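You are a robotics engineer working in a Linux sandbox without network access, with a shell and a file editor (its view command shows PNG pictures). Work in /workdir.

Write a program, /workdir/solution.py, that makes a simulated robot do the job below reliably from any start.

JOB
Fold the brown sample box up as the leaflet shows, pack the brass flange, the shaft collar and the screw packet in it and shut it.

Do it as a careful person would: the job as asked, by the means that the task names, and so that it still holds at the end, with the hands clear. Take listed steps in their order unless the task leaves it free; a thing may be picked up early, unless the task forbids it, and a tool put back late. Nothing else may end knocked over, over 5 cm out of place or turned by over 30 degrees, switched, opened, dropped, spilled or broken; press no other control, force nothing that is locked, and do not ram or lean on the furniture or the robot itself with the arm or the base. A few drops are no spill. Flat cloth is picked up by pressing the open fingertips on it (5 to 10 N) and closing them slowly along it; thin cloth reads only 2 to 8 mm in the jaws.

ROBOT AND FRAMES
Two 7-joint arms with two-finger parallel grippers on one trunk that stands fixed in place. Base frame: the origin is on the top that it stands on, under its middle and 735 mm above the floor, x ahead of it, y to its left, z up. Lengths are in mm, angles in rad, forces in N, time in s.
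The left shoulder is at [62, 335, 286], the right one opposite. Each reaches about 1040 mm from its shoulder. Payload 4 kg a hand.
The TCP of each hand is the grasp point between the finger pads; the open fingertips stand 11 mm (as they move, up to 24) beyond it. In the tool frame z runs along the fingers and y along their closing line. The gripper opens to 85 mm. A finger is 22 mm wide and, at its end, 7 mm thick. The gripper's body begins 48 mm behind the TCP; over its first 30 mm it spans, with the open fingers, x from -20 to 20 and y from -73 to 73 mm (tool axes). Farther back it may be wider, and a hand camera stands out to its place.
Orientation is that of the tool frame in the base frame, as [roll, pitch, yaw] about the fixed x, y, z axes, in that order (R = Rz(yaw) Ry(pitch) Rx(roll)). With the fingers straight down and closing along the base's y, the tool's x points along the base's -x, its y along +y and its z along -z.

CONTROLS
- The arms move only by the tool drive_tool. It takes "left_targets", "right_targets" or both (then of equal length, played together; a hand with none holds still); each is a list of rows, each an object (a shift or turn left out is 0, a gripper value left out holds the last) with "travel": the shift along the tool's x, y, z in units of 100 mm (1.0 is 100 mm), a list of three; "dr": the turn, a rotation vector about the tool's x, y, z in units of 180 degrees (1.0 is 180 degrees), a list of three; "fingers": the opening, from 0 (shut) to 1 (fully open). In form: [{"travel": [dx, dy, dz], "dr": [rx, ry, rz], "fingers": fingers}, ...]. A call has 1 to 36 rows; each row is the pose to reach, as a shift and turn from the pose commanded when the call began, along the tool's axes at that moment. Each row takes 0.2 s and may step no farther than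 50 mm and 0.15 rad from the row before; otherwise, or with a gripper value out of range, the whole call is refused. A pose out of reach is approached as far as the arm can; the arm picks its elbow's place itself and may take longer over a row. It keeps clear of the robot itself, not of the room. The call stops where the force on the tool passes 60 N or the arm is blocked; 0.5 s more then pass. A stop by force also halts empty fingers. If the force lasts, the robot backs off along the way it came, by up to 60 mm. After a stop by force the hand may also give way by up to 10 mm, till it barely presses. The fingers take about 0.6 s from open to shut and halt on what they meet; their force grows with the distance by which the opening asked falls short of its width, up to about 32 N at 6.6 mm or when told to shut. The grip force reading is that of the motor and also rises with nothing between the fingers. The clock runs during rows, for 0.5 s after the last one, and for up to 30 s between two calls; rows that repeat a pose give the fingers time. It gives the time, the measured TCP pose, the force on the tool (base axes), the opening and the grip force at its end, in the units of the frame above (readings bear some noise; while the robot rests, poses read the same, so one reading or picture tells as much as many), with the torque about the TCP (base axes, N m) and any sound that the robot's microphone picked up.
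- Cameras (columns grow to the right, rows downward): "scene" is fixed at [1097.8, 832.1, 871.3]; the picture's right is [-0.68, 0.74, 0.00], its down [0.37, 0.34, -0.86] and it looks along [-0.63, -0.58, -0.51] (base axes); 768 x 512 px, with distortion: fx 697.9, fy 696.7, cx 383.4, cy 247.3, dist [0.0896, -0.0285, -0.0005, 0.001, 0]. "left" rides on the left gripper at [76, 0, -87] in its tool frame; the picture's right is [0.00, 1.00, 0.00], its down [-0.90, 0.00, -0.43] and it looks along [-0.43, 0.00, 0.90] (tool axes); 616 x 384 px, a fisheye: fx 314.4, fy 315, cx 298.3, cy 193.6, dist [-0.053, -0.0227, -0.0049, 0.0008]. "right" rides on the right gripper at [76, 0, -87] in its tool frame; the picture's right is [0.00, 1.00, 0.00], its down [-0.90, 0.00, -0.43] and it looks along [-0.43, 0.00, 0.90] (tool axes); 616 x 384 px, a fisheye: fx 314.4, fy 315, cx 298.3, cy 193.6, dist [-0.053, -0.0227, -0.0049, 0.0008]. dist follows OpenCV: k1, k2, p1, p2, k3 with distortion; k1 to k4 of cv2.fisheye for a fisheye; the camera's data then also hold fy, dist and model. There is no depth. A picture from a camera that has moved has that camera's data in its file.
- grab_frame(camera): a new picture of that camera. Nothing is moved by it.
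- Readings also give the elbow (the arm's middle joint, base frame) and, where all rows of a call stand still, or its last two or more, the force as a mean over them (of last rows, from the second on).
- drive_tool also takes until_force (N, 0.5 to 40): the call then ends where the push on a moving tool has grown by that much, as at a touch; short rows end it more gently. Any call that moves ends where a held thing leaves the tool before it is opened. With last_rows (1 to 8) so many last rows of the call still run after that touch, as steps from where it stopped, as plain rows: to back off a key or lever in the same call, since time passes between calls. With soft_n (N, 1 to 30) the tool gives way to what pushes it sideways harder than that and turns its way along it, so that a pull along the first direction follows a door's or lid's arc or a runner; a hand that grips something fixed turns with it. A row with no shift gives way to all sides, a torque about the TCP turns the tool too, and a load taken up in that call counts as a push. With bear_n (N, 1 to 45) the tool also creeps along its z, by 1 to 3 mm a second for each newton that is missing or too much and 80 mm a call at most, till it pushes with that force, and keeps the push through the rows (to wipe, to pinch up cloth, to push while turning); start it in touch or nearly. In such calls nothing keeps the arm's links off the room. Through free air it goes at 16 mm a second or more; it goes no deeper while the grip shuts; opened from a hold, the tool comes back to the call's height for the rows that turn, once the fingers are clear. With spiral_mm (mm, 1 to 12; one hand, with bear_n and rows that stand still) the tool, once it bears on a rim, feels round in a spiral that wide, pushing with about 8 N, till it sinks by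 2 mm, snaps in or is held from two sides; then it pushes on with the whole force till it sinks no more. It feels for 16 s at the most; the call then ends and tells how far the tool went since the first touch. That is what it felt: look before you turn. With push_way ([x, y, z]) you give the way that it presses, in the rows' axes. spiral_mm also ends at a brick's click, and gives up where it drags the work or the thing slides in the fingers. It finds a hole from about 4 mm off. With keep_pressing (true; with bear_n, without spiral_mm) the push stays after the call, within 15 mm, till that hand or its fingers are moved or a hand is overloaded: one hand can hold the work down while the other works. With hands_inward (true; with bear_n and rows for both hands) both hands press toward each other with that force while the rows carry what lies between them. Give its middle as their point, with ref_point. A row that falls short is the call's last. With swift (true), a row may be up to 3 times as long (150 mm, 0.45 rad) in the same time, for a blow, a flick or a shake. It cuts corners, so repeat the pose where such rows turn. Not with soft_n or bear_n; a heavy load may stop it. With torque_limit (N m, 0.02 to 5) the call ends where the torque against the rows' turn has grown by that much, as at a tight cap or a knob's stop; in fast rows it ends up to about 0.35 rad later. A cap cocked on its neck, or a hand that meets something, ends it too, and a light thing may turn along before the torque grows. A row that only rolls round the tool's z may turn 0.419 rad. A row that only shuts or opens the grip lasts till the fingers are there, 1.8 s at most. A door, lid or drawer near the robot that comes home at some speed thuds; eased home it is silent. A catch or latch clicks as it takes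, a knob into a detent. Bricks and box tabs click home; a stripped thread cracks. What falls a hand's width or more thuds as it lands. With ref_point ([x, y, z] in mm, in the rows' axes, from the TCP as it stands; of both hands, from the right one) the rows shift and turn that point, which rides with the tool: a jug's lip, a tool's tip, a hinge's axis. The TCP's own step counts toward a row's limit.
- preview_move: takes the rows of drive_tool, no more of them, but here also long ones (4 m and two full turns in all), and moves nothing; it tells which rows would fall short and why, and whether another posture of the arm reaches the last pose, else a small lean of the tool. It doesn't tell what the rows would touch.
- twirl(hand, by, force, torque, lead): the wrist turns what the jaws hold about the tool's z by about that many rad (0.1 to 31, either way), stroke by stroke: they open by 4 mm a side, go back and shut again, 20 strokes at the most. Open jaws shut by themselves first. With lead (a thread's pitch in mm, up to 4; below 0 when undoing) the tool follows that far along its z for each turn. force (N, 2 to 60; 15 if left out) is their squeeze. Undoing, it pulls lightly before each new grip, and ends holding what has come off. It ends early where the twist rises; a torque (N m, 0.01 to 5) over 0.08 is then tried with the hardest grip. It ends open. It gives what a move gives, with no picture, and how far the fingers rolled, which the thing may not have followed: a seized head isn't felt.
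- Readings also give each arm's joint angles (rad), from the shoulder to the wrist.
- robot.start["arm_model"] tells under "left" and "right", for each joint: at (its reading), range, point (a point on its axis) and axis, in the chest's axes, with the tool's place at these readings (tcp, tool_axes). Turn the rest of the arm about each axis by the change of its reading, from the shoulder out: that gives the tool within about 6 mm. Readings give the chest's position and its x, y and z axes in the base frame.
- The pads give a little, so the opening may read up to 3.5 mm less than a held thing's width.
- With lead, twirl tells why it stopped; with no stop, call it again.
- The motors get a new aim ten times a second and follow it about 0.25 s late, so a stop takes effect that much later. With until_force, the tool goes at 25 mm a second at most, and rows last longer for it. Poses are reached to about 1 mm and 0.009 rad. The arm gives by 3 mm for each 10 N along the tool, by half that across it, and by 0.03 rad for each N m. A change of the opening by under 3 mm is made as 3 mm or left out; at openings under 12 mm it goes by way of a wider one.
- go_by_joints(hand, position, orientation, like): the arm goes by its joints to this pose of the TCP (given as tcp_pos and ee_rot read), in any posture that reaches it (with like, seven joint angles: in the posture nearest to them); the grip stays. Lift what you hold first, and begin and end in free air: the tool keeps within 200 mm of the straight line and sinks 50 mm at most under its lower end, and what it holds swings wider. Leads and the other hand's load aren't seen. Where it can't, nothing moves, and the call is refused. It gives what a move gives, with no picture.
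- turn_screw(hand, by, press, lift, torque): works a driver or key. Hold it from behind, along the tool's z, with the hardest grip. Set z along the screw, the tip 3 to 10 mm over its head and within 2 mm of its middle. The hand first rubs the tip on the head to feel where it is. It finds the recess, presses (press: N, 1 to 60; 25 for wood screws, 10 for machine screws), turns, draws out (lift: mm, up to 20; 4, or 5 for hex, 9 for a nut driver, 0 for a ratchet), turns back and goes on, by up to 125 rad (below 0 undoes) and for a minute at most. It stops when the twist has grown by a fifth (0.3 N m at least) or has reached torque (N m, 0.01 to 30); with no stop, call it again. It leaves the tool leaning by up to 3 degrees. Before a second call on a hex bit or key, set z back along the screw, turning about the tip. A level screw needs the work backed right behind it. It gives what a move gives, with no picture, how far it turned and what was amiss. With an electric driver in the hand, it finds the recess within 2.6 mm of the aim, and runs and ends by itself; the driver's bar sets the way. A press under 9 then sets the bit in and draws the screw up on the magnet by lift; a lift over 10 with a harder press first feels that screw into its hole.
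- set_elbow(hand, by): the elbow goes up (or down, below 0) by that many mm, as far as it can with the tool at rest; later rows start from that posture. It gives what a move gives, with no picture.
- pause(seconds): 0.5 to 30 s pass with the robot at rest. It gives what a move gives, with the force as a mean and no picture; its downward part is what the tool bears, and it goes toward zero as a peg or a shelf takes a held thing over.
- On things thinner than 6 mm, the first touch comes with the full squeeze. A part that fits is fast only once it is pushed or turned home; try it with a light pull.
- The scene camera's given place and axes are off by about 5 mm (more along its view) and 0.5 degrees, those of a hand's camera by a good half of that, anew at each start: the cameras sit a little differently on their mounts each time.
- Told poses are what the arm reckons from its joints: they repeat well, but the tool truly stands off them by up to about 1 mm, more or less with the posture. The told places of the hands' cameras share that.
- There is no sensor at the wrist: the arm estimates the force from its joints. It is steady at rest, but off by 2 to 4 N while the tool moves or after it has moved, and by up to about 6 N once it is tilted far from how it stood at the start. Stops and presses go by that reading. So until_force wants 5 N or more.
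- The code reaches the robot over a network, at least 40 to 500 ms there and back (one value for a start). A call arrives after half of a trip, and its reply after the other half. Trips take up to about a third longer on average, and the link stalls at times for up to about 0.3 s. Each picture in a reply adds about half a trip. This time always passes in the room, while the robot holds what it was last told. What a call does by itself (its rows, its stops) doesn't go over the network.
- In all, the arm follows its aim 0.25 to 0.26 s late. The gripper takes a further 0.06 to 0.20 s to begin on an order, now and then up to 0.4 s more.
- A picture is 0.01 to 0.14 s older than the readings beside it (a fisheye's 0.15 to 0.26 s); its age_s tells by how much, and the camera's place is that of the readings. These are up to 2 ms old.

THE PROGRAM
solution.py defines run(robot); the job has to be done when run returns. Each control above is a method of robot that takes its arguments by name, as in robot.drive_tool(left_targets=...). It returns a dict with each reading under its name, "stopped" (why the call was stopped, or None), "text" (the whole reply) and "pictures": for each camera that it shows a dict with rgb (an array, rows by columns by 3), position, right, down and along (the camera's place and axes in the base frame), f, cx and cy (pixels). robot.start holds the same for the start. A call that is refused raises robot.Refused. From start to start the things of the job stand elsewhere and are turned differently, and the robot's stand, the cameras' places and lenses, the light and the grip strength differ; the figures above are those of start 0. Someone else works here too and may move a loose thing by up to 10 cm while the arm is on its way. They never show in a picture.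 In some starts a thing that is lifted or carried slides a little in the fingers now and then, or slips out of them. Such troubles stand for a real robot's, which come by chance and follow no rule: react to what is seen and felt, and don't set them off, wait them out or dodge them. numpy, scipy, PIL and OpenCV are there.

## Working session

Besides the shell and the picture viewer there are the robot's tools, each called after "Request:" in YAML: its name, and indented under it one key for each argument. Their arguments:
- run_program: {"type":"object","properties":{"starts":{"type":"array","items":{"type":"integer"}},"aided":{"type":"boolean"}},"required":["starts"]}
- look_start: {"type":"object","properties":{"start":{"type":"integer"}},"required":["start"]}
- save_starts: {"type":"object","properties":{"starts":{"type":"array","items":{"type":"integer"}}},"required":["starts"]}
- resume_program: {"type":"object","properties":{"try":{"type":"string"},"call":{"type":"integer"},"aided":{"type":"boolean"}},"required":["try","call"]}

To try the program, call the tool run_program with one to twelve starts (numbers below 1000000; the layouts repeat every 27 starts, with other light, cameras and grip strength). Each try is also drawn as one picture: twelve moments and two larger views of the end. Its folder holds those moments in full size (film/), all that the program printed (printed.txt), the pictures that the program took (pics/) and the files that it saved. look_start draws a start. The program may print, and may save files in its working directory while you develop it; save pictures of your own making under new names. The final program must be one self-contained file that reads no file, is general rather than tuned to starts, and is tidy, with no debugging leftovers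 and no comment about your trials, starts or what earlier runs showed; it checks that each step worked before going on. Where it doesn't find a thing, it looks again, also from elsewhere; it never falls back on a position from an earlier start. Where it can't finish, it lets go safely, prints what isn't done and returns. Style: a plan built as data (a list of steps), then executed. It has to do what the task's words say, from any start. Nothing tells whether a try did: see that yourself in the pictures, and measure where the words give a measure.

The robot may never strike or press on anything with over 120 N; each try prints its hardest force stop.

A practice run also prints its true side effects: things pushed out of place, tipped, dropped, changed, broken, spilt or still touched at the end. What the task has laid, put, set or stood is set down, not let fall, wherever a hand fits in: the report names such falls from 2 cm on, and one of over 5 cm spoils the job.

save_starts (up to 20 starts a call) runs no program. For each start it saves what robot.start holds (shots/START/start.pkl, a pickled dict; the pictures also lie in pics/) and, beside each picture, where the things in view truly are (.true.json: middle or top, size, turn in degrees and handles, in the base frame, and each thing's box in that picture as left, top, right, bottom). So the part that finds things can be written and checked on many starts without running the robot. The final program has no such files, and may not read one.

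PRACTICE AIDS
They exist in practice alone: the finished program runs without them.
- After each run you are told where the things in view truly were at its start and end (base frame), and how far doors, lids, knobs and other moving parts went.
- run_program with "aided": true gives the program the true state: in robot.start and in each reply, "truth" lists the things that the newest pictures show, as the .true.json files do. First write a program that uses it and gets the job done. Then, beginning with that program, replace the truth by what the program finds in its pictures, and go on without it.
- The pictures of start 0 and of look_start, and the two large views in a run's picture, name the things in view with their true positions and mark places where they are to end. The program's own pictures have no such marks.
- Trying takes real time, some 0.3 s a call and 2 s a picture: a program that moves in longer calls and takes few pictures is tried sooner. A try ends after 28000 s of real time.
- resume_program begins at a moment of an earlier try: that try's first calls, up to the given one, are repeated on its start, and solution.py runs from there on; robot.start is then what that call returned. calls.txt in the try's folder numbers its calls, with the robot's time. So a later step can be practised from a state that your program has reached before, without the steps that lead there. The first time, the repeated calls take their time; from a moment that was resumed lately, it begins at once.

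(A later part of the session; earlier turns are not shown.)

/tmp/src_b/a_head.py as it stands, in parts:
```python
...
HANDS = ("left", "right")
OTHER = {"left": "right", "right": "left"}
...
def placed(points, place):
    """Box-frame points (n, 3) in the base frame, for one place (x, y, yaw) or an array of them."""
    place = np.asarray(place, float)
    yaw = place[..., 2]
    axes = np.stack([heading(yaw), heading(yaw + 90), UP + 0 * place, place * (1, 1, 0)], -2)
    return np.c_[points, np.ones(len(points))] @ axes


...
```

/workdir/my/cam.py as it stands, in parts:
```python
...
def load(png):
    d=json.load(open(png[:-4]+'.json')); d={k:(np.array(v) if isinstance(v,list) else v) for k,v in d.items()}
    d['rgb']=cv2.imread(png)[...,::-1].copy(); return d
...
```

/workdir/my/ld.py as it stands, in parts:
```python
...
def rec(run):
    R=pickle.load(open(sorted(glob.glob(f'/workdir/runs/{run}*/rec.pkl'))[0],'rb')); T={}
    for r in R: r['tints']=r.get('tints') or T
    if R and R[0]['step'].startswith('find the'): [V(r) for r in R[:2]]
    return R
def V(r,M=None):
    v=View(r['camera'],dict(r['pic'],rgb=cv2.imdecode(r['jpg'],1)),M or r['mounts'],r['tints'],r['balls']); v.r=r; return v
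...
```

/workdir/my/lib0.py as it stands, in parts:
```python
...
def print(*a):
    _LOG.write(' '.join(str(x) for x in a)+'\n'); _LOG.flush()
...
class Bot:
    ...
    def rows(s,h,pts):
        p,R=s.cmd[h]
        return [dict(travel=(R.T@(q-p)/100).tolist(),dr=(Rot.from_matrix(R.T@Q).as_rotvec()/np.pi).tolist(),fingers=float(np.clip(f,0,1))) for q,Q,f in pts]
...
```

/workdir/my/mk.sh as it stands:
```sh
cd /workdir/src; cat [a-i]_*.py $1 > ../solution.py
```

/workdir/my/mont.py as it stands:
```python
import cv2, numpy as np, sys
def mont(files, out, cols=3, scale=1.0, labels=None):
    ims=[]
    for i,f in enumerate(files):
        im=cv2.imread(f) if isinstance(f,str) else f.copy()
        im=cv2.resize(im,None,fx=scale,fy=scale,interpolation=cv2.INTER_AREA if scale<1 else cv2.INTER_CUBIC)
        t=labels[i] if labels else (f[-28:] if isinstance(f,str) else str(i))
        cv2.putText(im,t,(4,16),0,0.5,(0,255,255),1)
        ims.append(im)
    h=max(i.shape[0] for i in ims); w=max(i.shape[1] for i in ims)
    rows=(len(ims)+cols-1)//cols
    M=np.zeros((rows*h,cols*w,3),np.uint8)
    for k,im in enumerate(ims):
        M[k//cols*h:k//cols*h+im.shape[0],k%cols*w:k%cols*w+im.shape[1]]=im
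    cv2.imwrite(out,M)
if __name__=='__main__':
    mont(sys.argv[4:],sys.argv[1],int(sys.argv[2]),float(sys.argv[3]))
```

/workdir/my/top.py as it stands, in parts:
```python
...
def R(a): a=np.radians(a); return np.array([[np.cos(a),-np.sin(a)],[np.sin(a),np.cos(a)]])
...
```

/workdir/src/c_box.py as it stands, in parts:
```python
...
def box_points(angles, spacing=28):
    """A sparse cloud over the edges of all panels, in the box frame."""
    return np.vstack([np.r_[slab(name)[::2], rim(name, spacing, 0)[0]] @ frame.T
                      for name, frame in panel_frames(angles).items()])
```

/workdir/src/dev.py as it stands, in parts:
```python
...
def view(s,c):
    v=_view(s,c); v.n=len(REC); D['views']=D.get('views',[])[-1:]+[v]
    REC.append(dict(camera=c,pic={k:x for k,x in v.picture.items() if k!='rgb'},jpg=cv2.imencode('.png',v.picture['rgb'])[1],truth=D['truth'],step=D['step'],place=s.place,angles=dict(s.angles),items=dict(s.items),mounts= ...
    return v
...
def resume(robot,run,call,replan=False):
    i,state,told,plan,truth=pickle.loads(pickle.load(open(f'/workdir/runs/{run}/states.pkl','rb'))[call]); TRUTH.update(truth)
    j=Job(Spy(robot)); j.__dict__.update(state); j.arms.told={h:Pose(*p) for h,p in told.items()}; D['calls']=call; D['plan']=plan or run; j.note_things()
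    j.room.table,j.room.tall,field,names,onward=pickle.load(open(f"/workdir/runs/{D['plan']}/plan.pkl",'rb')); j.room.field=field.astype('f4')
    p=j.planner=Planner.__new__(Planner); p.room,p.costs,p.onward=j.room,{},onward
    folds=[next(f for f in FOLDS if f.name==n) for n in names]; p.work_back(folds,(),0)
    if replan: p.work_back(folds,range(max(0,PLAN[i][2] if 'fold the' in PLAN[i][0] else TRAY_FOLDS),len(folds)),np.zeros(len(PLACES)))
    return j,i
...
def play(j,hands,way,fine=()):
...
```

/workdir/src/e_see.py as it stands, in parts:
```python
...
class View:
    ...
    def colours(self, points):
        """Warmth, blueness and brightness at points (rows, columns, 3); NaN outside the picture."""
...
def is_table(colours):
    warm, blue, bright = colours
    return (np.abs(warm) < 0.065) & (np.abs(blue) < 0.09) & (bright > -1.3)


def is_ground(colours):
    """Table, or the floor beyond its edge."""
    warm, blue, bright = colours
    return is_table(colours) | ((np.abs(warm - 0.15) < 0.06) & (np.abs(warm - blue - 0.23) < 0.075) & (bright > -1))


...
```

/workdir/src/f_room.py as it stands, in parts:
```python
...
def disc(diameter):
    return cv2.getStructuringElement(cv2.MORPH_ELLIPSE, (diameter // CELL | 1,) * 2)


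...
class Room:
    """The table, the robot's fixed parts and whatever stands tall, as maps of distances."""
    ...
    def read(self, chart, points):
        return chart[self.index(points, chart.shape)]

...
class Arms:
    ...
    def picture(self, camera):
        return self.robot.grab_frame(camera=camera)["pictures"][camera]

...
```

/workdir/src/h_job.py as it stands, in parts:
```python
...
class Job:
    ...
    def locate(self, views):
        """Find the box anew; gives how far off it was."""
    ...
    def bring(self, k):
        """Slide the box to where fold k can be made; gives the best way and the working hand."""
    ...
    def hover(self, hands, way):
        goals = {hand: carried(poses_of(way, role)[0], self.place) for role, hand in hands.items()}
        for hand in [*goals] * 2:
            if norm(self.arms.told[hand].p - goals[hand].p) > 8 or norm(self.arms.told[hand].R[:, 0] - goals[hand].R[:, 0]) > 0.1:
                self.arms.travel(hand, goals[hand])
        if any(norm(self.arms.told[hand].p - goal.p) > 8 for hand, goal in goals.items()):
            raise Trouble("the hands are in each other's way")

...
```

View /workdir/runs/086_start101/film.png

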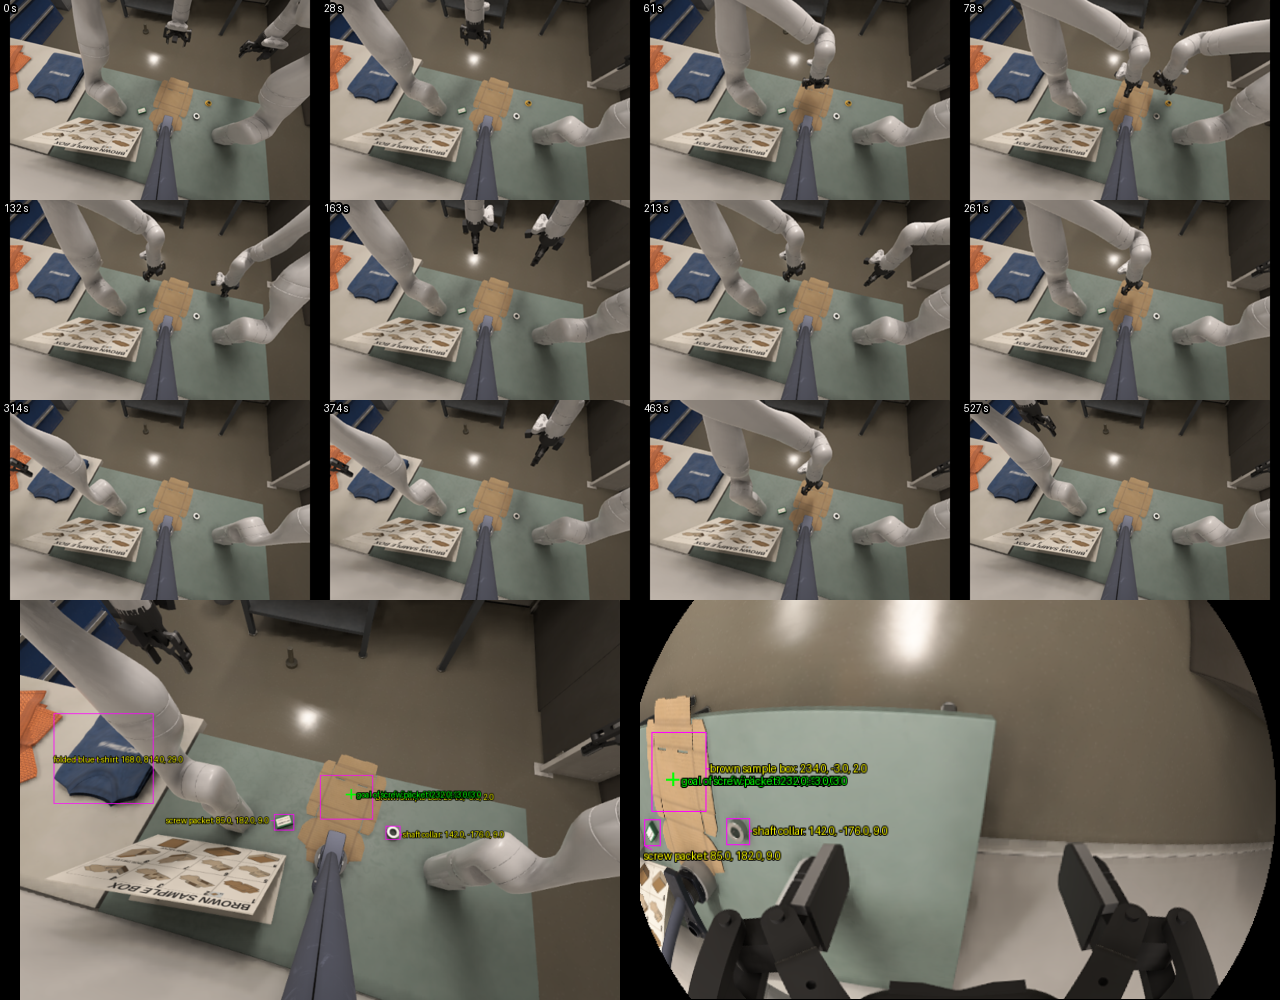

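```bash
cd /workdir; cat my/pl.py; echo ----; cat my/ov.py; echo ----; cat my/vw.py; echo ---; cat my/ld.py
```

```text
exec(open('/workdir/my/ld.py').read())
def planner(run):
    room=Room(); d=sorted(glob.glob(f'/workdir/runs/{run}*'))[0]
    room.table,room.tall,field,names,onward=pickle.load(open(d+'/plan.pkl','rb')); room.field=field.astype('f4')
    p=Planner.__new__(Planner); p.room,p.costs,p.onward=room,{},onward
    folds=[next(f for f in FOLDS if f.name==n) for n in names]; p.work_back(folds,(),0)
    return p
----
import sys; A=sys.argv[1:]; sys.argv=sys.argv[:1]
exec(open('/workdir/my/ld.py').read())
def proj(v,P):
    pos,ax=v.eye(); x,y,z=((P-pos)@ax).T; o=np.hypot(x,y)+1e-9; a=np.arctan2(o,z); k=v.picture['dist']; s=a*np.polyval([*k[::-1],1],a**2)
    return np.c_[v.picture['cx']+v.picture['f']*s*x/o,v.picture['cy']+v.picture['fy']*s*y/o],a<1.1
def overlay(r,true=False,place=None,angles=None):
    v=V(r); im=cv2.resize(bgr(r),None,fx=1.5,fy=1.5); T=tr(r); b=T.get('brown sample box')
    place=place if place is not None else np.r_[b['centre'][:2],b['yaw']] if true and b else r['place']
    ang=angles or ({**r['angles'],**{n:t['now'] for n,t in T.items() if 'now' in t}} if true else r['angles'])
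    for n,F in panel_frames(ang).items():
        for z in (0,CARD):
            p,ok=proj(v,placed(rim(n,2.5,z)[0]@F.T,place))
            for q in p[ok]:
                u,w=((q+.5)*1.5-.5).round().astype(int)
                if 0<=u<im.shape[1] and 0<=w<im.shape[0]: im[w,u]=(255,0,0) if z else (0,0,255)
    return im
if __name__=='__main__':
    R=rec(A[0]); ims=[]
    for a in A[1:]:
        r=R[int(a.rstrip('t'))]; im=overlay(r,a.endswith('t')); cv2.putText(im,a+r['camera'][0],(8,24),0,.8,(0,255,255),2); ims.append(im)
    if len(ims)%2 and len(ims)>1: ims.append(0*ims[0])
    cv2.imwrite('/workdir/my/a.png',np.vstack([np.hstack(ims[i:i+2]) for i in range(0,len(ims),2)]))
----
import sys; A=sys.argv[1:]; sys.argv=sys.argv[:1]
exec(open('/workdir/my/ld.py').read())
R=rec(A[0]); ims=[]
for a in A[1:]:
    im=bgr(R[int(a)]); cv2.putText(im,a,(8,24),0,.8,(0,255,255),2); ims.append(im)
n=2 if len(ims)<=4 else 3
while len(ims)%n: ims.append(0*ims[0])
cv2.imwrite('/workdir/my/a.png',np.vstack([np.hstack(ims[i:i+n]) for i in range(0,len(ims),n)]))
---
import sys,time,pickle,json,glob,os
sys.path.insert(0,'/workdir/my')
from cam import load
from top import things
from mont import mont
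for f in sorted(glob.glob('/workdir/src/[a-h]_*.py')): exec(compile(open(f).read(),f,'exec'))
np.set_printoptions(precision=1,suppress=True,linewidth=170)
def survey(run):
    TT={}; M={c:np.zeros(6) for c in('left','right','scene')}
    return [View(c,p,M,TT,np.vstack([ROBOT]+[arm_balls(h,Pose(*told[h])) for h in HANDS])) for c,p,tr,told in pickle.load(open(f'/workdir/runs/{run}/survey.pkl','rb'))]
def rec(run):
    R=pickle.load(open(sorted(glob.glob(f'/workdir/runs/{run}*/rec.pkl'))[0],'rb')); T={}
    for r in R: r['tints']=r.get('tints') or T
    if R and R[0]['step'].startswith('find the'): [V(r) for r in R[:2]]
    return R
def V(r,M=None):
    v=View(r['camera'],dict(r['pic'],rgb=cv2.imdecode(r['jpg'],1)),M or r['mounts'],r['tints'],r['balls']); v.r=r; return v
def bgr(r): return cv2.imdecode(r['jpg'],1)[...,::-1].copy()
def tr(r): return {t['name'].replace('brown sample box ',''):t for t in r['truth']}
```

```bash
cd /workdir; cat > my/t39.py <<'EOF'
import sys; A=sys.argv[1:]; sys.argv=sys.argv[:1]
exec(open('/workdir/my/ld.py').read())
def top(v,cells):
    c=v.colour; v.colour=v.picture['rgb'].astype('f4'); im=np.nan_to_num(np.moveaxis(v.colours(cells),0,-1)); v.colour=c; return im.astype('u1')
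run=A[0]; R=rec(run); d=sorted(glob.glob(f'/workdir/runs/{run}*'))[0]
table,tall,*_=pickle.load(open(d+'/plan.pkl','rb')); room=Room(); ims=[]
for r in R[:6]:
    v=V(r); im=top(v,room.cells)[...,::-1].copy(); m=cv2.morphologyEx(is_table(v.colours(room.cells)).astype('u1'),cv2.MORPH_OPEN,disc(25))
    im=cv2.resize(im,None,fx=2,fy=2); 
    for mask,col in ((m,(0,0,255)),((table>0).astype('u1'),(255,0,0))):
        cs=cv2.findContours(cv2.resize(mask,None,fx=2,fy=2,interpolation=0),cv2.RETR_LIST,cv2.CHAIN_APPROX_NONE)[0]; cv2.drawContours(im,cs,-1,col,1)
    ims.append(im[::-1,::-1])
cv2.imwrite('/workdir/my/a.png',np.vstack([np.hstack(ims[i:i+2]) for i in range(0,6,2)]))
EOF
python my/t39.py 086_start101
```

```text
(no output)
```

View /workdir/my/a.png

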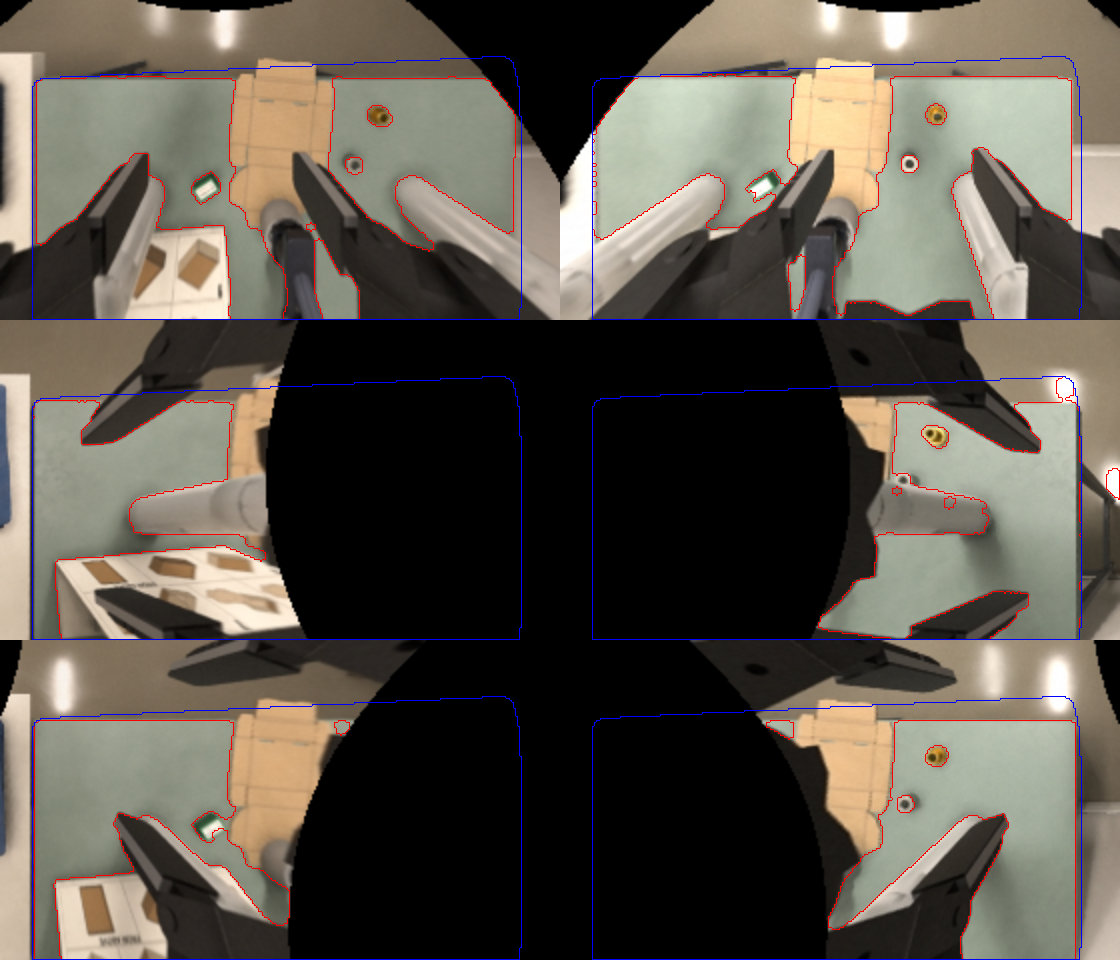

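```bash
cd /workdir; cat > my/t40.py <<'EOF'
import sys; A=sys.argv[1:]; sys.argv=sys.argv[:1]
exec(open('/workdir/my/ld.py').read())
room=Room(); out=[]
def filled(c,like): return cv2.fillConvexPoly(np.zeros_like(like), c.round().astype("i4"), 1)
for d in sorted(sum((glob.glob(f'/workdir/runs/{a}_*/rec.pkl') for a in A),[])):
    run=d.split('/')[-2]; R=rec(run)
    if not R or not R[0]['step'].startswith('find the'): continue
    views=[V(r) for r in R[:6]]; blank=R[6]['place'] if R[6]['place'] is not None else None
    if blank is None: continue
    C=[v.colours(room.cells) for v in views]
    op=lambda m: cv2.morphologyEx(m.astype('u1'),cv2.MORPH_OPEN,disc(25))
    seen=np.max([op(is_table(c)) for c in C],0); floor=np.max([op(is_ground(c)&~is_table(c)) for c in C],0)
    bm=cv2.morphologyEx(room.mask(box_points({}),[blank]),cv2.MORPH_CLOSE,disc(130))
    res=[]
    mx=[np.nanpercentile(c[2][op(is_table(c))>0],[50,99,100]) for c in C]
    for s in (seen, seen&(1-floor), np.max([op(is_table(c)&(c[2]<0.4)) for c in C],0)):
        lab=ndimage.label(s|bm)[0]; m=(s>0)&(lab==room.read(lab,placed([(0,0,0)],blank)))
        top=np.argwhere(m)[:,::-1].astype('f4'); H=filled(cv2.convexHull(top),seen)
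        X=room.cells[...,0]; Y=room.cells[...,1]; rows=m.sum(1); cols=m.sum(0)
        xs=X[:,0][rows>0.3*rows.max()]; ys=Y[0][cols>0.3*cols.max()]
        res.append(f'[{X[H>0].min()-xs.min():.0f} {X[H>0].max()-xs.max():.0f} {Y[H>0].min()-ys.min():.0f} {Y[H>0].max()-ys.max():.0f}]')
        if s is seen: ext=f'x {xs.min():.0f}..{xs.max():.0f} y {ys.min():.0f}..{ys.max():.0f} yaw {(cv2.minAreaRect(top)[2]+45)%90-45:.1f}'
    print(run,ext,*res,'bright',np.max(mx,0).round(2).tolist())
EOF
python my/t40.py 086 082 2>&1 | cut -c1-200; ls runs | awk -F_ '{print $1}' | uniq -c | awk '$1>3' | tr '\n' ' '
```

```text
082_start81 x -250..310 y -650..565 yaw 0.0 [0 0 -5 0] [0 5 0 0] [0 0 -5 0] bright [-0.01, 0.11, 0.24]
082_start82 x -250..355 y -505..695 yaw 0.0 [0 5 -5 0] [0 0 -5 0] [0 5 -5 0] bright [0.0, 0.12, 0.26]
082_start83 x -90..545 y -565..655 yaw 0.0 [-5 0 -5 5] [-5 0 -5 5] [-5 0 -5 5] bright [0.03, 0.22, 0.45]
082_start84 x -250..350 y -600..615 yaw 0.0 [0 10 0 0] [0 5 0 0] [0 10 0 0] bright [-0.01, 0.13, 0.18]
082_start85 x -250..350 y -505..695 yaw 0.0 [0 5 -5 0] [0 5 -5 0] [0 5 -5 0] bright [-0.0, 0.14, 0.47]
082_start86 x -250..350 y -600..615 yaw 0.0 [0 5 0 0] [0 0 0 0] [0 5 0 0] bright [-0.0, 0.13, 0.43]
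082_start87 x -250..355 y -515..695 yaw 0.0 [0 5 0 0] [0 5 -5 0] [0 5 0 0] bright [-0.01, 0.13, 0.47]
082_start88 x -250..305 y -555..665 yaw 0.0 [0 5 -5 0] [0 5 -5 0] [0 5 -5 0] bright [-0.02, 0.1, 0.41]
082_start89 x -245..400 y -690..560 yaw 2.8 [-5 55 -10 10] [-5 60 -10 10] [-5 55 -10 10] bright [0.02, 0.31, 0.39]
082_start90 x -250..305 y -465..695 yaw 0.0 [0 10 0 0] [0 5 0 0] [0 10 0 0] bright [-0.02, 0.14, 0.37]
082_start96 x -90..545 y -575..650 yaw 0.0 [-5 0 0 5] [-5 0 0 10] [-5 0 0 5] bright [0.02, 0.23, 0.5]
082_start97 x -250..310 y -465..695 yaw 0.0 [0 5 0 0] [0 5 0 0] [0 5 0 0] bright [-0.01, 0.35, 0.37]
086_start100 x -250..350 y -690..555 yaw 0.0 [0 145 -10 140] [0 5 -5 135] [0 145 -10 140] bright [0.01, 0.31, 0.36]
086_start101 x -250..355 y -605..615 yaw 0.0 [0 50 0 0] [0 10 -5 0] [0 50 0 0] bright [-0.0, 0.31, 0.4]
086_start102 x -250..405 y -555..670 yaw 0.0 [0 5 -5 5] [0 5 -10 5] [0 5 -5 5] bright [0.02, 0.35, 0.38]
086_start103 x -95..545 y -670..550 yaw 0.0 [-15 0 -5 5] [-5 0 -5 10] [-15 0 -5 5] bright [0.05, 0.22, 0.62]
086_start104 x -250..350 y -600..615 yaw 0.0 [0 5 0 0] [0 0 -5 0] [0 5 0 0] bright [-0.01, 0.12, 0.38]
086_start91 x -250..310 y -650..565 yaw 0.0 [0 5 0 0] [0 0 0 0] [0 5 0 0] bright [-0.01, 0.12, 0.4]
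086_start92 x -250..310 y -555..675 yaw 0.0 [0 5 0 20] [0 0 -5 20] [0 5 0 20] bright [-0.04, 0.33, 0.35]
086_start93 x -150..495 y -700..410 yaw 0.0 [-5 0 0 5] [-5 0 0 15] [-5 0 0 5] bright [0.08, 0.26, 0.64]
086_start94 x -250..350 y -605..615 yaw 0.0 [0 5 0 0] [0 0 0 0] [0 5 0 0] bright [-0.01, 0.12, 0.37]
086_start95 x -250..355 y -555..665 yaw 0.0 [0 5 -5 0] [0 0 -5 0] [0 5 -5 0] bright [0.0, 0.15, 0.19]
086_start98 x -250..350 y -600..620 yaw 0.0 [0 10 -5 0] [0 5 -5 0] [0 10 -5 0] bright [0.0, 0.15, 0.33]
086_start99 x -95..545 y -665..555 yaw 0.0 [0 0 0 5] [-5 0 0 20] [0 0 0 5] bright [0.06, 0.22, 0.5]
      4 045       4 047       6 053       6 064       8 071      12 077      12 082      12 086 
```

```bash
cd /workdir; cat > my/t41.py <<'EOF'
import sys; A=sys.argv[1:]; sys.argv=sys.argv[:1]
exec(open('/workdir/my/ld.py').read())
room=Room(); out=[]
for d in sorted(sum((glob.glob(f'/workdir/runs/{a}_*/rec.pkl') for a in A),[])):
    run=d.split('/')[-2]; R=rec(run)
    if len(R)<7 or not R[0]['step'].startswith('find the'): continue
    views=[V(r) for r in R[:6]]; blank=R[6]['place']
    if blank is None: continue
    C=[v.colours(room.cells) for v in views]
    op=lambda m: cv2.morphologyEx(m.astype('u1'),cv2.MORPH_OPEN,disc(25))
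    seen=np.max([op(is_table(c)) for c in C],0); floor=np.max([op(is_ground(c)&~is_table(c)) for c in C],0)
    bm=cv2.morphologyEx(room.mask(box_points({}),[blank]),cv2.MORPH_CLOSE,disc(130))
    lab=ndimage.label(seen|bm)[0]; m=(seen>0)&(lab==room.read(lab,placed([(0,0,0)],blank))); o=[]
    for ax in 1,0:
        c=m.sum(ax)/m.sum(ax).max(); i=np.flatnonzero(c>0.3); a,b=i[0],i[-1]
        o.append(f'out {np.r_[c[:max(a-2,0)],c[b+3:],0].max():.2f} ends {c[a+2:a+8].max():.2f} {c[b-8:b-2].max():.2f}')
    if any(float(x.split()[1])>0.02 or min(map(float,x.split()[3:]))<0.55 for x in o): print(run,*o)
EOF
python my/t41.py 086 082 077 071 064 2>&1 | cut -c1-200; python my/t39.py 086_start100
```

```text
071_start39 out 0.00 ends 0.61 0.95 out 0.00 ends 0.40 0.88
082_start86 out 0.00 ends 0.51 1.00 out 0.00 ends 0.99 1.00
082_start87 out 0.00 ends 0.53 1.00 out 0.00 ends 0.99 0.98
082_start89 out 0.04 ends 0.60 1.00 out 0.00 ends 0.99 0.58
086_start100 out 0.05 ends 0.59 0.96 out 0.22 ends 0.81 0.52
086_start101 out 0.04 ends 0.66 0.88 out 0.00 ends 0.99 0.92
086_start92 out 0.00 ends 0.84 1.00 out 0.23 ends 0.99 1.00
086_start94 out 0.00 ends 0.50 0.92 out 0.00 ends 0.99 0.99
```

View /workdir/my/a.png

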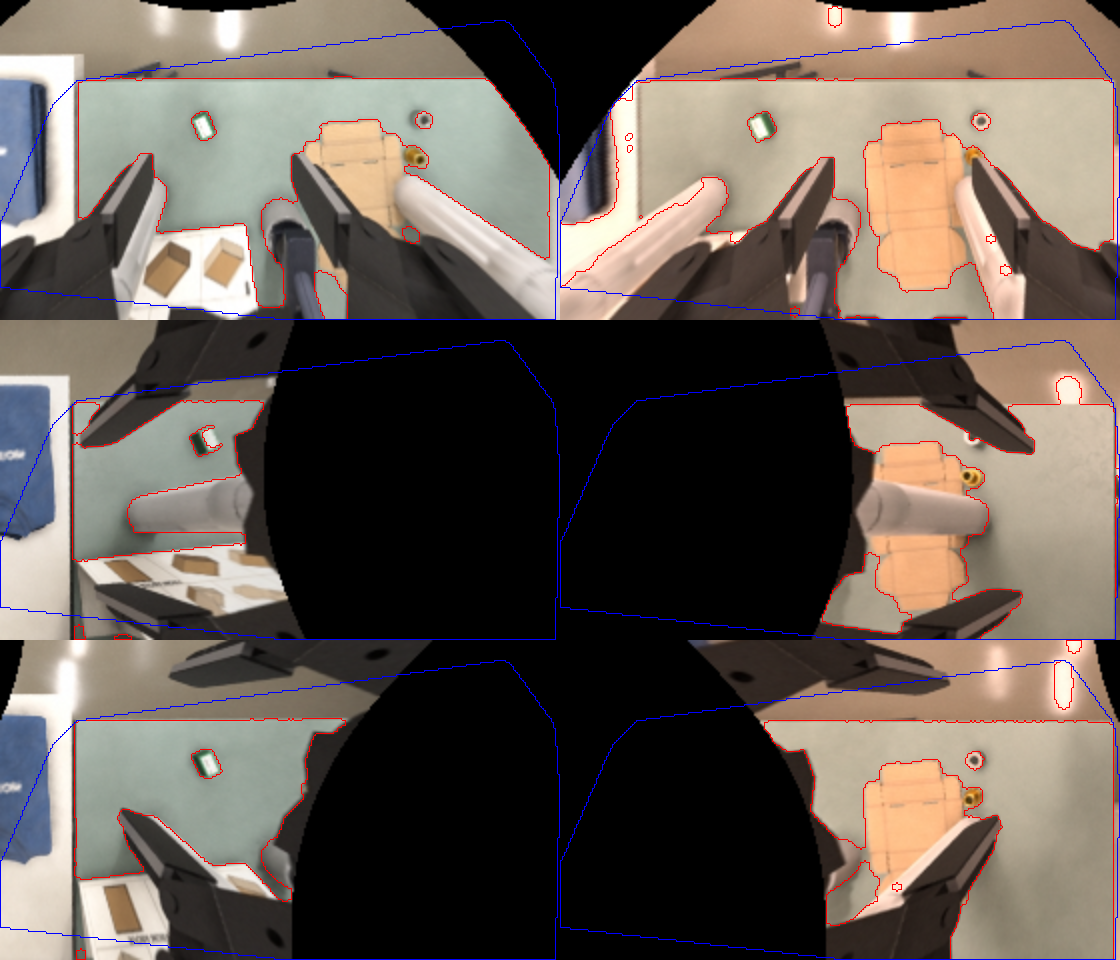

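```bash
cd /workdir; python my/ov.py 086_start98 56 57 59 60; grep -n -E "^(22[0-9]|23[0-9]|24[0-9])[ :.]" runs/086_start98/calls.txt | cut -c1-200 | head -40; for d in runs/086_* runs/082_* runs/077_*; do echo -n "$(basename $d): "; sed -n '/^fold the inner wall/,/^pack/p' $d/log.txt | grep -E "HEARD|true|STOP" | sed -e "s/[{}',]//g; s/: /=/g; s/  */ /g; s/drive_tool stopped in//; s/(.* hand)=the held thing left.*/left/; s/[lr][fb]e=[0-9]*//g; s/[lr]s=[0-9]*//g;s/HEARD//;s/heard=//" | tr '\n' ' ' | tr -s ' ' | cut -c1-150; echo; done
```

```text
220:220 533.8 s grab_frame
221:221 535.8 s drive_tool
222:222 537.5 s drive_tool
223:223 537.7 s grab_frame
224:224 538.0 s grab_frame
225:225 540.3 s drive_tool
226:226 542.1 s drive_tool
227:227 542.3 s grab_frame
228:228 544.5 s drive_tool
229:229 546.0 s drive_tool
230:230 547.2 s drive_tool
231:231 548.8 s drive_tool
232:232 550.5 s drive_tool
233:233 551.4 s drive_tool
234:234 553.2 s drive_tool
235:235 555.0 s drive_tool
236:236 556.3 s drive_tool
237:237 558.1 s drive_tool
238:238 560.0 s drive_tool
239:239 561.8 s drive_tool
240:240 565.3 s drive_tool
241:241 566.6 s drive_tool
242:242 567.8 s drive_tool
243:243 569.3 s drive_tool
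244:244 570.8 s drive_tool
245:245 573.2 s drive_tool
246:246 574.3 s drive_tool
247:247 574.5 s grab_frame
248:248 574.7 s grab_frame
249:249 580.8 s drive_tool
086_start100:  310 click click true iw=85 wt=93 fw=89 

086_start101: 
086_start102:  STOP 217 row 4 left 227 click click true iw=85 wt=95 fw=89 

086_start103:  STOP 198 row 4 left 205 click click true fw=89 wt=95 iw=84 

086_start104:  214 click click true wt=93 fw=89 iw=85 

086_start91:  STOP 206 row 4 left 212 click click true iw=85 wt=95 fw=89 

086_start92:  STOP 232 row 4 left 239 click click true fw=89 wt=95 iw=85 

086_start93:  STOP 244 row 4 left 254 click click true fw=89 wt=95 iw=85 

086_start94:  226 click click true iw=85 wt=95 fw=89 

086_start95:  STOP 201 row 4 left 207 click click true iw=85 wt=93 fw=89 

086_start98:  STOP 232 row 4 left true iw=75 wt=40 fw=56 

086_start99:  247 click click true fw=89 wt=95 iw=85 

082_start81:  STOP 257 row 4 left 264 click click true iw=85 wt=95 fw=89 

082_start82:  STOP 241 row 4 left 248 click click true iw=84 wt=95 fw=89 

082_start83:  258 click click true fw=89 wt=94 iw=85 

082_start84:  209 click click true iw=85 wt=95 fw=89 

082_start85:  STOP 215 row 4 left 221 click click true iw=85 wt=95 fw=89 

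082_start86:  STOP 239 row 4 left 246 click click true iw=84 wt=95 fw=89 

082_start87:  STOP 228 row 4 left 234 click click true iw=85 wt=95 fw=89 

082_start88:  STOP 228 row 4 left 234 click click true iw=85 wt=93 fw=89 

082_start89:  STOP 205 row 4 left 212 click click true iw=85 wt=95 fw=89 

082_start90:  STOP 225 row 4 left 232 click click true iw=85 wt=93 fw=89 

082_start96:  339 click click true fw=89 wt=93 iw=86 

082_start97:  253 click click true iw=85 wt=95 fw=89 

077_start54:  STOP 225 row 4 left 231 click click true iw=85 wt=95 fw=89 

077_start56:  243 click click true fw=89 wt=93 iw=85 

077_start60:  212 click click true iw=85 wt=95 fw=89 

077_start61:  STOP 304 row 3 left 310 click click true iw=85 wt=95 fw=89 

077_start65:  STOP 227 row 4 left STOP 228 row 1 left STOP 230 row 3 left true fw=52 wt=41 iw=70 275 click click true fw=89 wt=95 iw=85 

077_start66: 
077_start69: 
077_start70:  STOP 218 row 4 left 224 click click true iw=85 wt=95 fw=89 

077_start72:  STOP 219 row 4 left 226 click click true fw=89 wt=95 iw=85 

077_start74: 
077_start79:  224 click click true iw=85 wt=95 fw=89 

077_start80:  STOP 205 row 4 left 212 click click true fw=89 wt=95 iw=84 
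```

View /workdir/my/a.png

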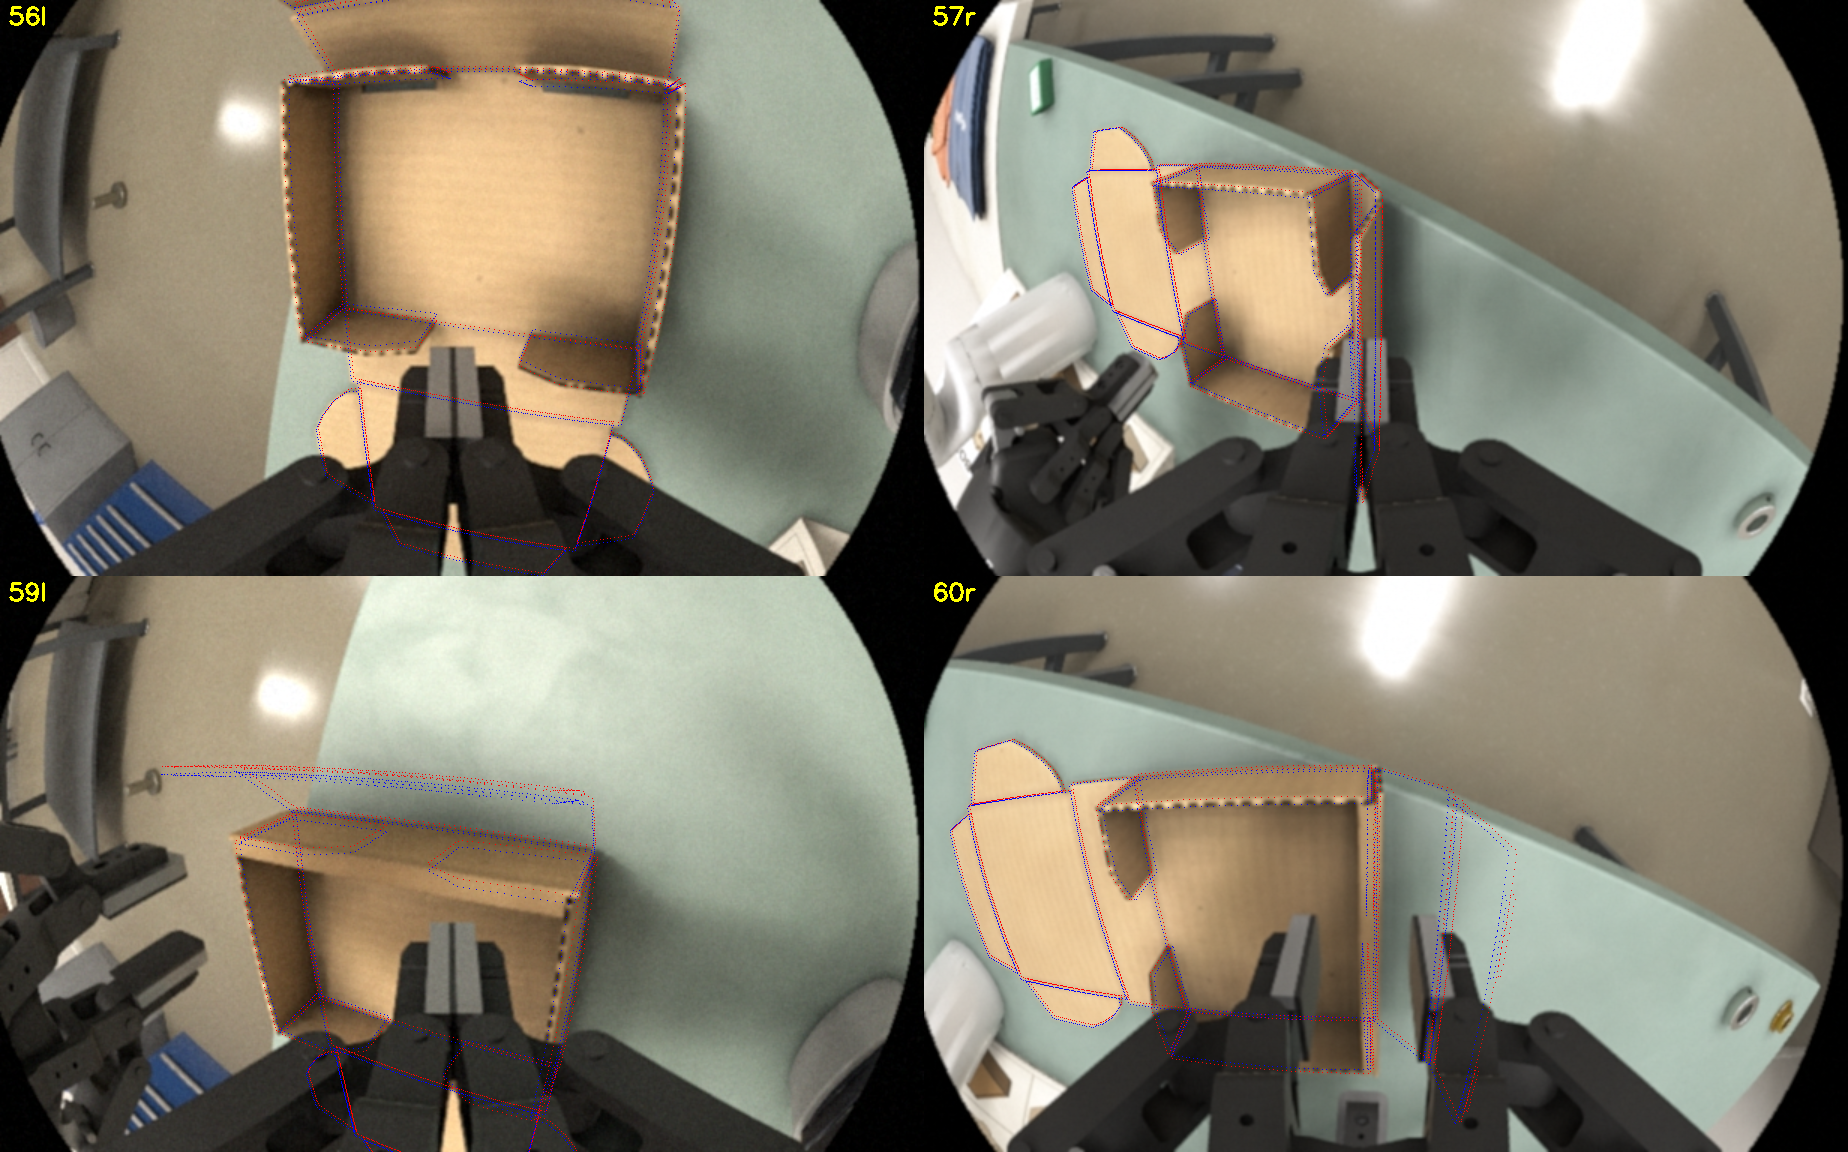

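```bash
cd /workdir; for d in runs/086_* runs/082_*; do echo -n "$(basename $d): "; sed -n '/^fold the front wall/,/^pack/p' $d/log.txt | grep -E "true|way|loc" | sed -e "s/[{}',]//g; s/: /=/g; s/  */ /g; s/[lr][fb]e=[0-9]*//g; s/[lr]s=[0-9]*//g; s/loc.*err \(\[[^]]*\]\).*/\1/; s/margin//" | tr '\n' ' ' | tr -s ' ' | cut -c1-210; echo; done | grep -v ": $" | grep .; cat > src/x2.py <<'EOF'
@saving
def run(robot):
    j,i=resume(robot,'086_start98',220); A=j.arms
    way,w=j.bring(7); hands={'work':w,'hold':OTHER[w]}; j.hover(hands,way); j.locate([j.view(h) for h in HANDS]); j.hover(hands,way)
    play(j,hands,way,fine=(10,11))
EOF
sh my/mk.sh "dev.py x2.py"
```

```text
086_start100:  way 249 5 right 23 [0.3 0. 0.5] [-0.6 0.6 -0. ] true iw=5 wt=27 fw=43 [-0.8 1.6 -0.3] [-1. 0.7 -0. ] way 291 2 right 0 [-1.7 2.1 -0.2] [-1.4 2.4 0.1] true iw=85 wt=93 fw=89 
086_start102:  way 184 4 left 43 [-0.3 -0.6 -0.1] [-0.1 -0.4 0.5] true iw=21 wt=3 fw=51 way 204 3 left 29 [0.2 0.9 0.6] [-1.2 -1.2 0.3] true iw=85 wt=95 fw=89 
086_start103:  way 166 1 right 29 [0.2 1.3 0. ] [-0.2 -1.6 -0.1] true fw=51 wt=6 iw=18 way 186 1 right 27 [-0. -2.1 -0.3] [ 0.1 -0.8 -0.2] true fw=89 wt=95 iw=84 
086_start104:  way 176 4 left 30 [-1.5 0. 0.4] [-0.9 0.1 -0.2] true wt=6 fw=51 iw=17 way 195 3 left 28 [-0.9 0.7 -0.1] [-1. 0.1 -0.2] true wt=93 fw=89 iw=85 
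086_start91:  way 173 1 right 24 [ 0.3 -0.6 0.5] [ 1. 0.1 -0.8] true iw=15 wt=8 fw=51 way 193 1 right 22 [ 1.3 -0.8 -0.5] [ 0.9 -0.8 0. ] true iw=85 wt=95 fw=89 
086_start92:  way 201 1 right 32 [-1.3 0.2 0.4] [-1. 0.6 -0.5] true fw=51 wt=5 iw=18 way 220 1 right 35 [-0.3 -0. -0.3] [-0.8 0. -0.5] true fw=89 wt=95 iw=85 
086_start93:  way 212 4 left 30 [-0.9 -0.1 0.2] [-0.8 0.2 -0.3] true fw=51 wt=7 iw=17 way 231 3 left 28 [-1.4 0.6 -0.2] [-0. 1.4 0.3] true fw=89 wt=95 iw=85 
086_start94:  way 189 4 left 29 [ 0.3 0.1 -0.6] [0.6 0.3 0.6] true iw=15 wt=8 fw=51 way 208 3 left 26 [0.4 1. 0.5] [ 0.8 0.6 -0.2] true iw=85 wt=95 fw=89 
086_start95:  way 169 1 right 32 [-1.3 -1.5 -0.2] [ 2.2 -0.3 -0.1] true iw=18 wt=5 fw=51 way 188 1 right 40 [ 1.9 -0.9 0.2] [ 1.2 -0.6 -0.3] true iw=85 wt=93 fw=89 
086_start98:  way 200 1 right 29 [-1.1 0.8 -0.5] [-0.8 0.5 0.2] true iw=19 wt=6 fw=51 way 220 1 right 26 [-0.7 0.2 0.1] [-1. 1.4 0.2] true iw=75 wt=40 fw=56 
086_start99:  way 210 1 right 25 [ 0.1 0.1 -0.2] [ 0.5 -0.9 0.2] true fw=51 wt=13 iw=10 way 230 1 right 27 [ 0.5 -1.5 0.2] [ 0.3 -1.1 -0.1] true fw=89 wt=95 iw=85 
082_start81:  way 225 1 right 32 [ 0.7 0.3 -0.2] [ 0.1 1.2 -0. ] true iw=19 wt=4 fw=51 way 244 1 right 39 [-0.4 0.7 -0.1] [-0.1 0.6 0.1] true iw=85 wt=95 fw=89 
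082_start82:  way 209 4 left 28 [ 0.5 -2. 0.1] [ 0.4 -0.3 -0.2] true iw=17 wt=7 fw=51 way 228 3 left 26 [ 1.7 -0.1 -0.3] [ 0.2 -1.7 -0.2] true iw=84 wt=95 fw=89 
082_start83:  [-0.8 0. -0.2] [ 1.4 0.4 -0.2] way 222 0 left 14 [-0.3 -0.1 -0.1] [ 0.6 -0.3 0.4] true fw=48 wt=29 way 240 0 left 12 [ 0.6 -0.1 0.5] [ 2.1 -1.4 -0.4] true fw=89 wt=94 iw=85 
082_start84:  way 172 4 left 37 [-0.2 -1. 0.5] [-0.7 0.1 0.2] true iw=18 wt=6 fw=51 way 192 3 left 29 [-0.8 0.9 0.2] [0.1 0.6 0.3] true iw=85 wt=95 fw=89 
082_start85:  way 182 1 right 30 [-0. 1.6 0.3] [-0.4 0.4 -0.1] true iw=17 wt=6 fw=51 way 202 1 right 30 [-0.2 -0.2 -0.4] [-0.7 1.8 -0.3] true iw=85 wt=95 fw=89 
082_start86:  way 207 4 left 37 [-0.7 -0.8 0.7] [-0.7 -0.3 0.3] true iw=15 wt=8 fw=51 way 227 3 left 29 [-0.7 0.7 0.3] [-0.3 0.2 0.3] true iw=84 wt=95 fw=89 
082_start87:  way 196 1 right 37 [-1. 0. -0.6] [-1.3 -0.7 -0.5] true iw=13 wt=10 fw=51 way 216 1 right 29 [-1.1 -1.3 -0.4] [-0.4 -1. -0.4] true iw=85 wt=95 fw=89 
082_start88:  way 197 1 right 32 [-2.1 -0.1 -0.2] [-1.3 -1.1 -0. ] true iw=18 wt=5 fw=51 way 216 1 right 36 [-1.2 -1.7 0.1] [-1.7 -2.7 0.3] true iw=85 wt=93 fw=89 
082_start89:  way 172 4 left 44 [-0.5 -0.3 -0.5] [-1. -0.3 0.3] true iw=19 wt=6 fw=51 way 192 3 left 29 [-0.9 0.3 0.4] [-0.6 0.4 0.3] true iw=85 wt=95 fw=89 
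082_start90:  way 194 1 right 32 [0.7 0.7 0.4] [ 0.3 0.3 -0.1] true iw=22 wt=2 fw=51 way 213 1 right 38 [-0. -0.5 -0.4] [ 0.8 -0.6 -0.3] true iw=85 wt=93 fw=89 
082_start96:  way 304 0 left 33 [-0.2 -0.7 0.6] [ 0.9 -1.1 0.6] true fw=44 wt=32 way 322 0 left 27 [ 0.9 -0.9 0.8] [ 2.3 -2.5 -0.5] true fw=89 wt=93 iw=86 
082_start97:  way 211 1 right 22 [-0.7 1.2 0.4] [-2.3 0.8 0.1] true iw=23 wt=3 fw=51 way 231 1 right 24 [-1.9 -0.7 -0.2] [-1.4 0.6 0.6] true iw=85 wt=95 fw=89 
```

Request:
resume_program:
  try: "086_start98"
  call: 220
  aided: true

```text
start 98: the program ran to its end; ended at 597 s after 78 calls; force stops 0; side effects: none; picture: runs/087_start98/film.png
truly, at the start (base frame, mm): brown sample box middle [157.0, 58.0, 2.0], turned 108.0 degrees; brass flange middle [77.0, -240.0, 9.0], turned -173.0 degrees; brown sample box inside top [155.0, 58.0, 3.0], turned 108.0 degrees; shaft collar middle [213.0, -161.0, 9.0], turned 129.0 degrees; screw packet middle [199.0, 295.0, 9.0], turned -118.0 degrees; brown sample box inner wall middle [286.0, 100.0, 2.0], turned to 0.0 degrees (shut 90.0, open 0.0); brown sample box wall top middle [262.0, 92.0, 2.0], turned to -0.0 degrees (shut 90.0, open 0.0); brown sample box right front ear middle [209.0, 179.0, 2.0], turned to -0.0 degrees (shut 90.0, open 0.0); brown sample box front wall middle [237.0, 84.0, 2.0], turned to -0.0 degrees (shut 90.0, open 0.0); brown sample box left front ear middle [269.0, -9.0, 2.0], turned to -0.0 degrees (shut 90.0, open 0.0); brown sample box right side middle [126.0, 153.0, 2.0], turned to -0.0 degrees (shut 90.0, open 0.0)
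truly, at the end (base frame, mm): brown sample box middle [257.0, 65.0, 2.0], turned 20.0 degrees; brass flange middle [290.0, -482.0, 9.0], turned 172.0 degrees; brown sample box inside top [257.0, 66.0, 3.0], turned 20.0 degrees; shaft collar middle [290.0, -340.0, 9.0], turned 114.0 degrees; screw packet middle [311.0, 416.0, 9.0], turned -150.0 degrees; brown sample box wall top middle [278.0, 10.0, 46.0], turned to 93.3 degrees (shut 90.0, open 0.0); brown sample box inner wall middle [276.0, 13.0, 24.0], turned to 85.8 degrees (shut 90.0, open 0.0); brown sample box front wall middle [279.0, 7.0, 24.0], turned to 89.4 degrees (shut 90.0, open 0.0); brown sample box left side middle [186.0, 38.0, 24.0], turned to 91.7 degrees (shut 90.0, open 0.0); brown sample box right side middle [328.0, 91.0, 24.0], turned to 91.7 degrees (shut 90.0, open 0.0); brown sample box left back ear middle [189.0, 102.0, 23.0], turned to 88.3 degrees (shut 90.0, open 0.0); brown sample box right back ear middle [284.0, 138.0, 23.0], turned to 87.4 degrees (shut 90.0, open 0.0); brown sample box back wall middle [228.0, 144.0, 2.0], turned to -0.0 degrees (shut 90.0, open 0.0); brown sample box left lid wing middle [116.0, 189.0, 2.0], turned to 0.3 degrees (shut 90.0, open 0.0); brown sample box lid middle [200.0, 218.0, 2.0], turned to 0.0 degrees (shut 90.0, open 0.0); brown sample box right lid wing middle [282.0, 251.0, 2.0], turned to 0.1 degrees (shut 90.0, open 0.0)
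truly, parts that move: brown sample box inner wall turns from 90 (shut) to 0 (open) degrees: 0 at the start, -2 to 132.3 on the way, 85.8 at the end; brown sample box wall top turns from 90 (shut) to 0 (open) degrees: -0 at the start, -0 to 95.6 on the way, 93.3 at the end; brown sample box right front ear turns from 90 (shut) to 0 (open) degrees: -0 at the start, -55.4 to 165.6 on the way, 89.6 at the end; brown sample box front wall turns from 90 (shut) to 0 (open) degrees: -0 at the start, -0.2 to 90.7 on the way, 89.4 at the end; brown sample box left front ear turns from 90 (shut) to 0 (open) degrees: -0 at the start, -56.8 to 167.5 on the way, 89.6 at the end; brown sample box right side turns from 90 (shut) to 0 (open) degrees: -0 at the start, -0 to 153.5 on the way, 91.7 at the end; brown sample box left side turns from 90 (shut) to 0 (open) degrees: -0 at the start, -0 to 153.9 on the way, 91.7 at the end; brown sample box back wall turns from 90 (shut) to 0 (open) degrees: -0 at the start, -1.1 to 0.4 on the way, -0 at the end
```

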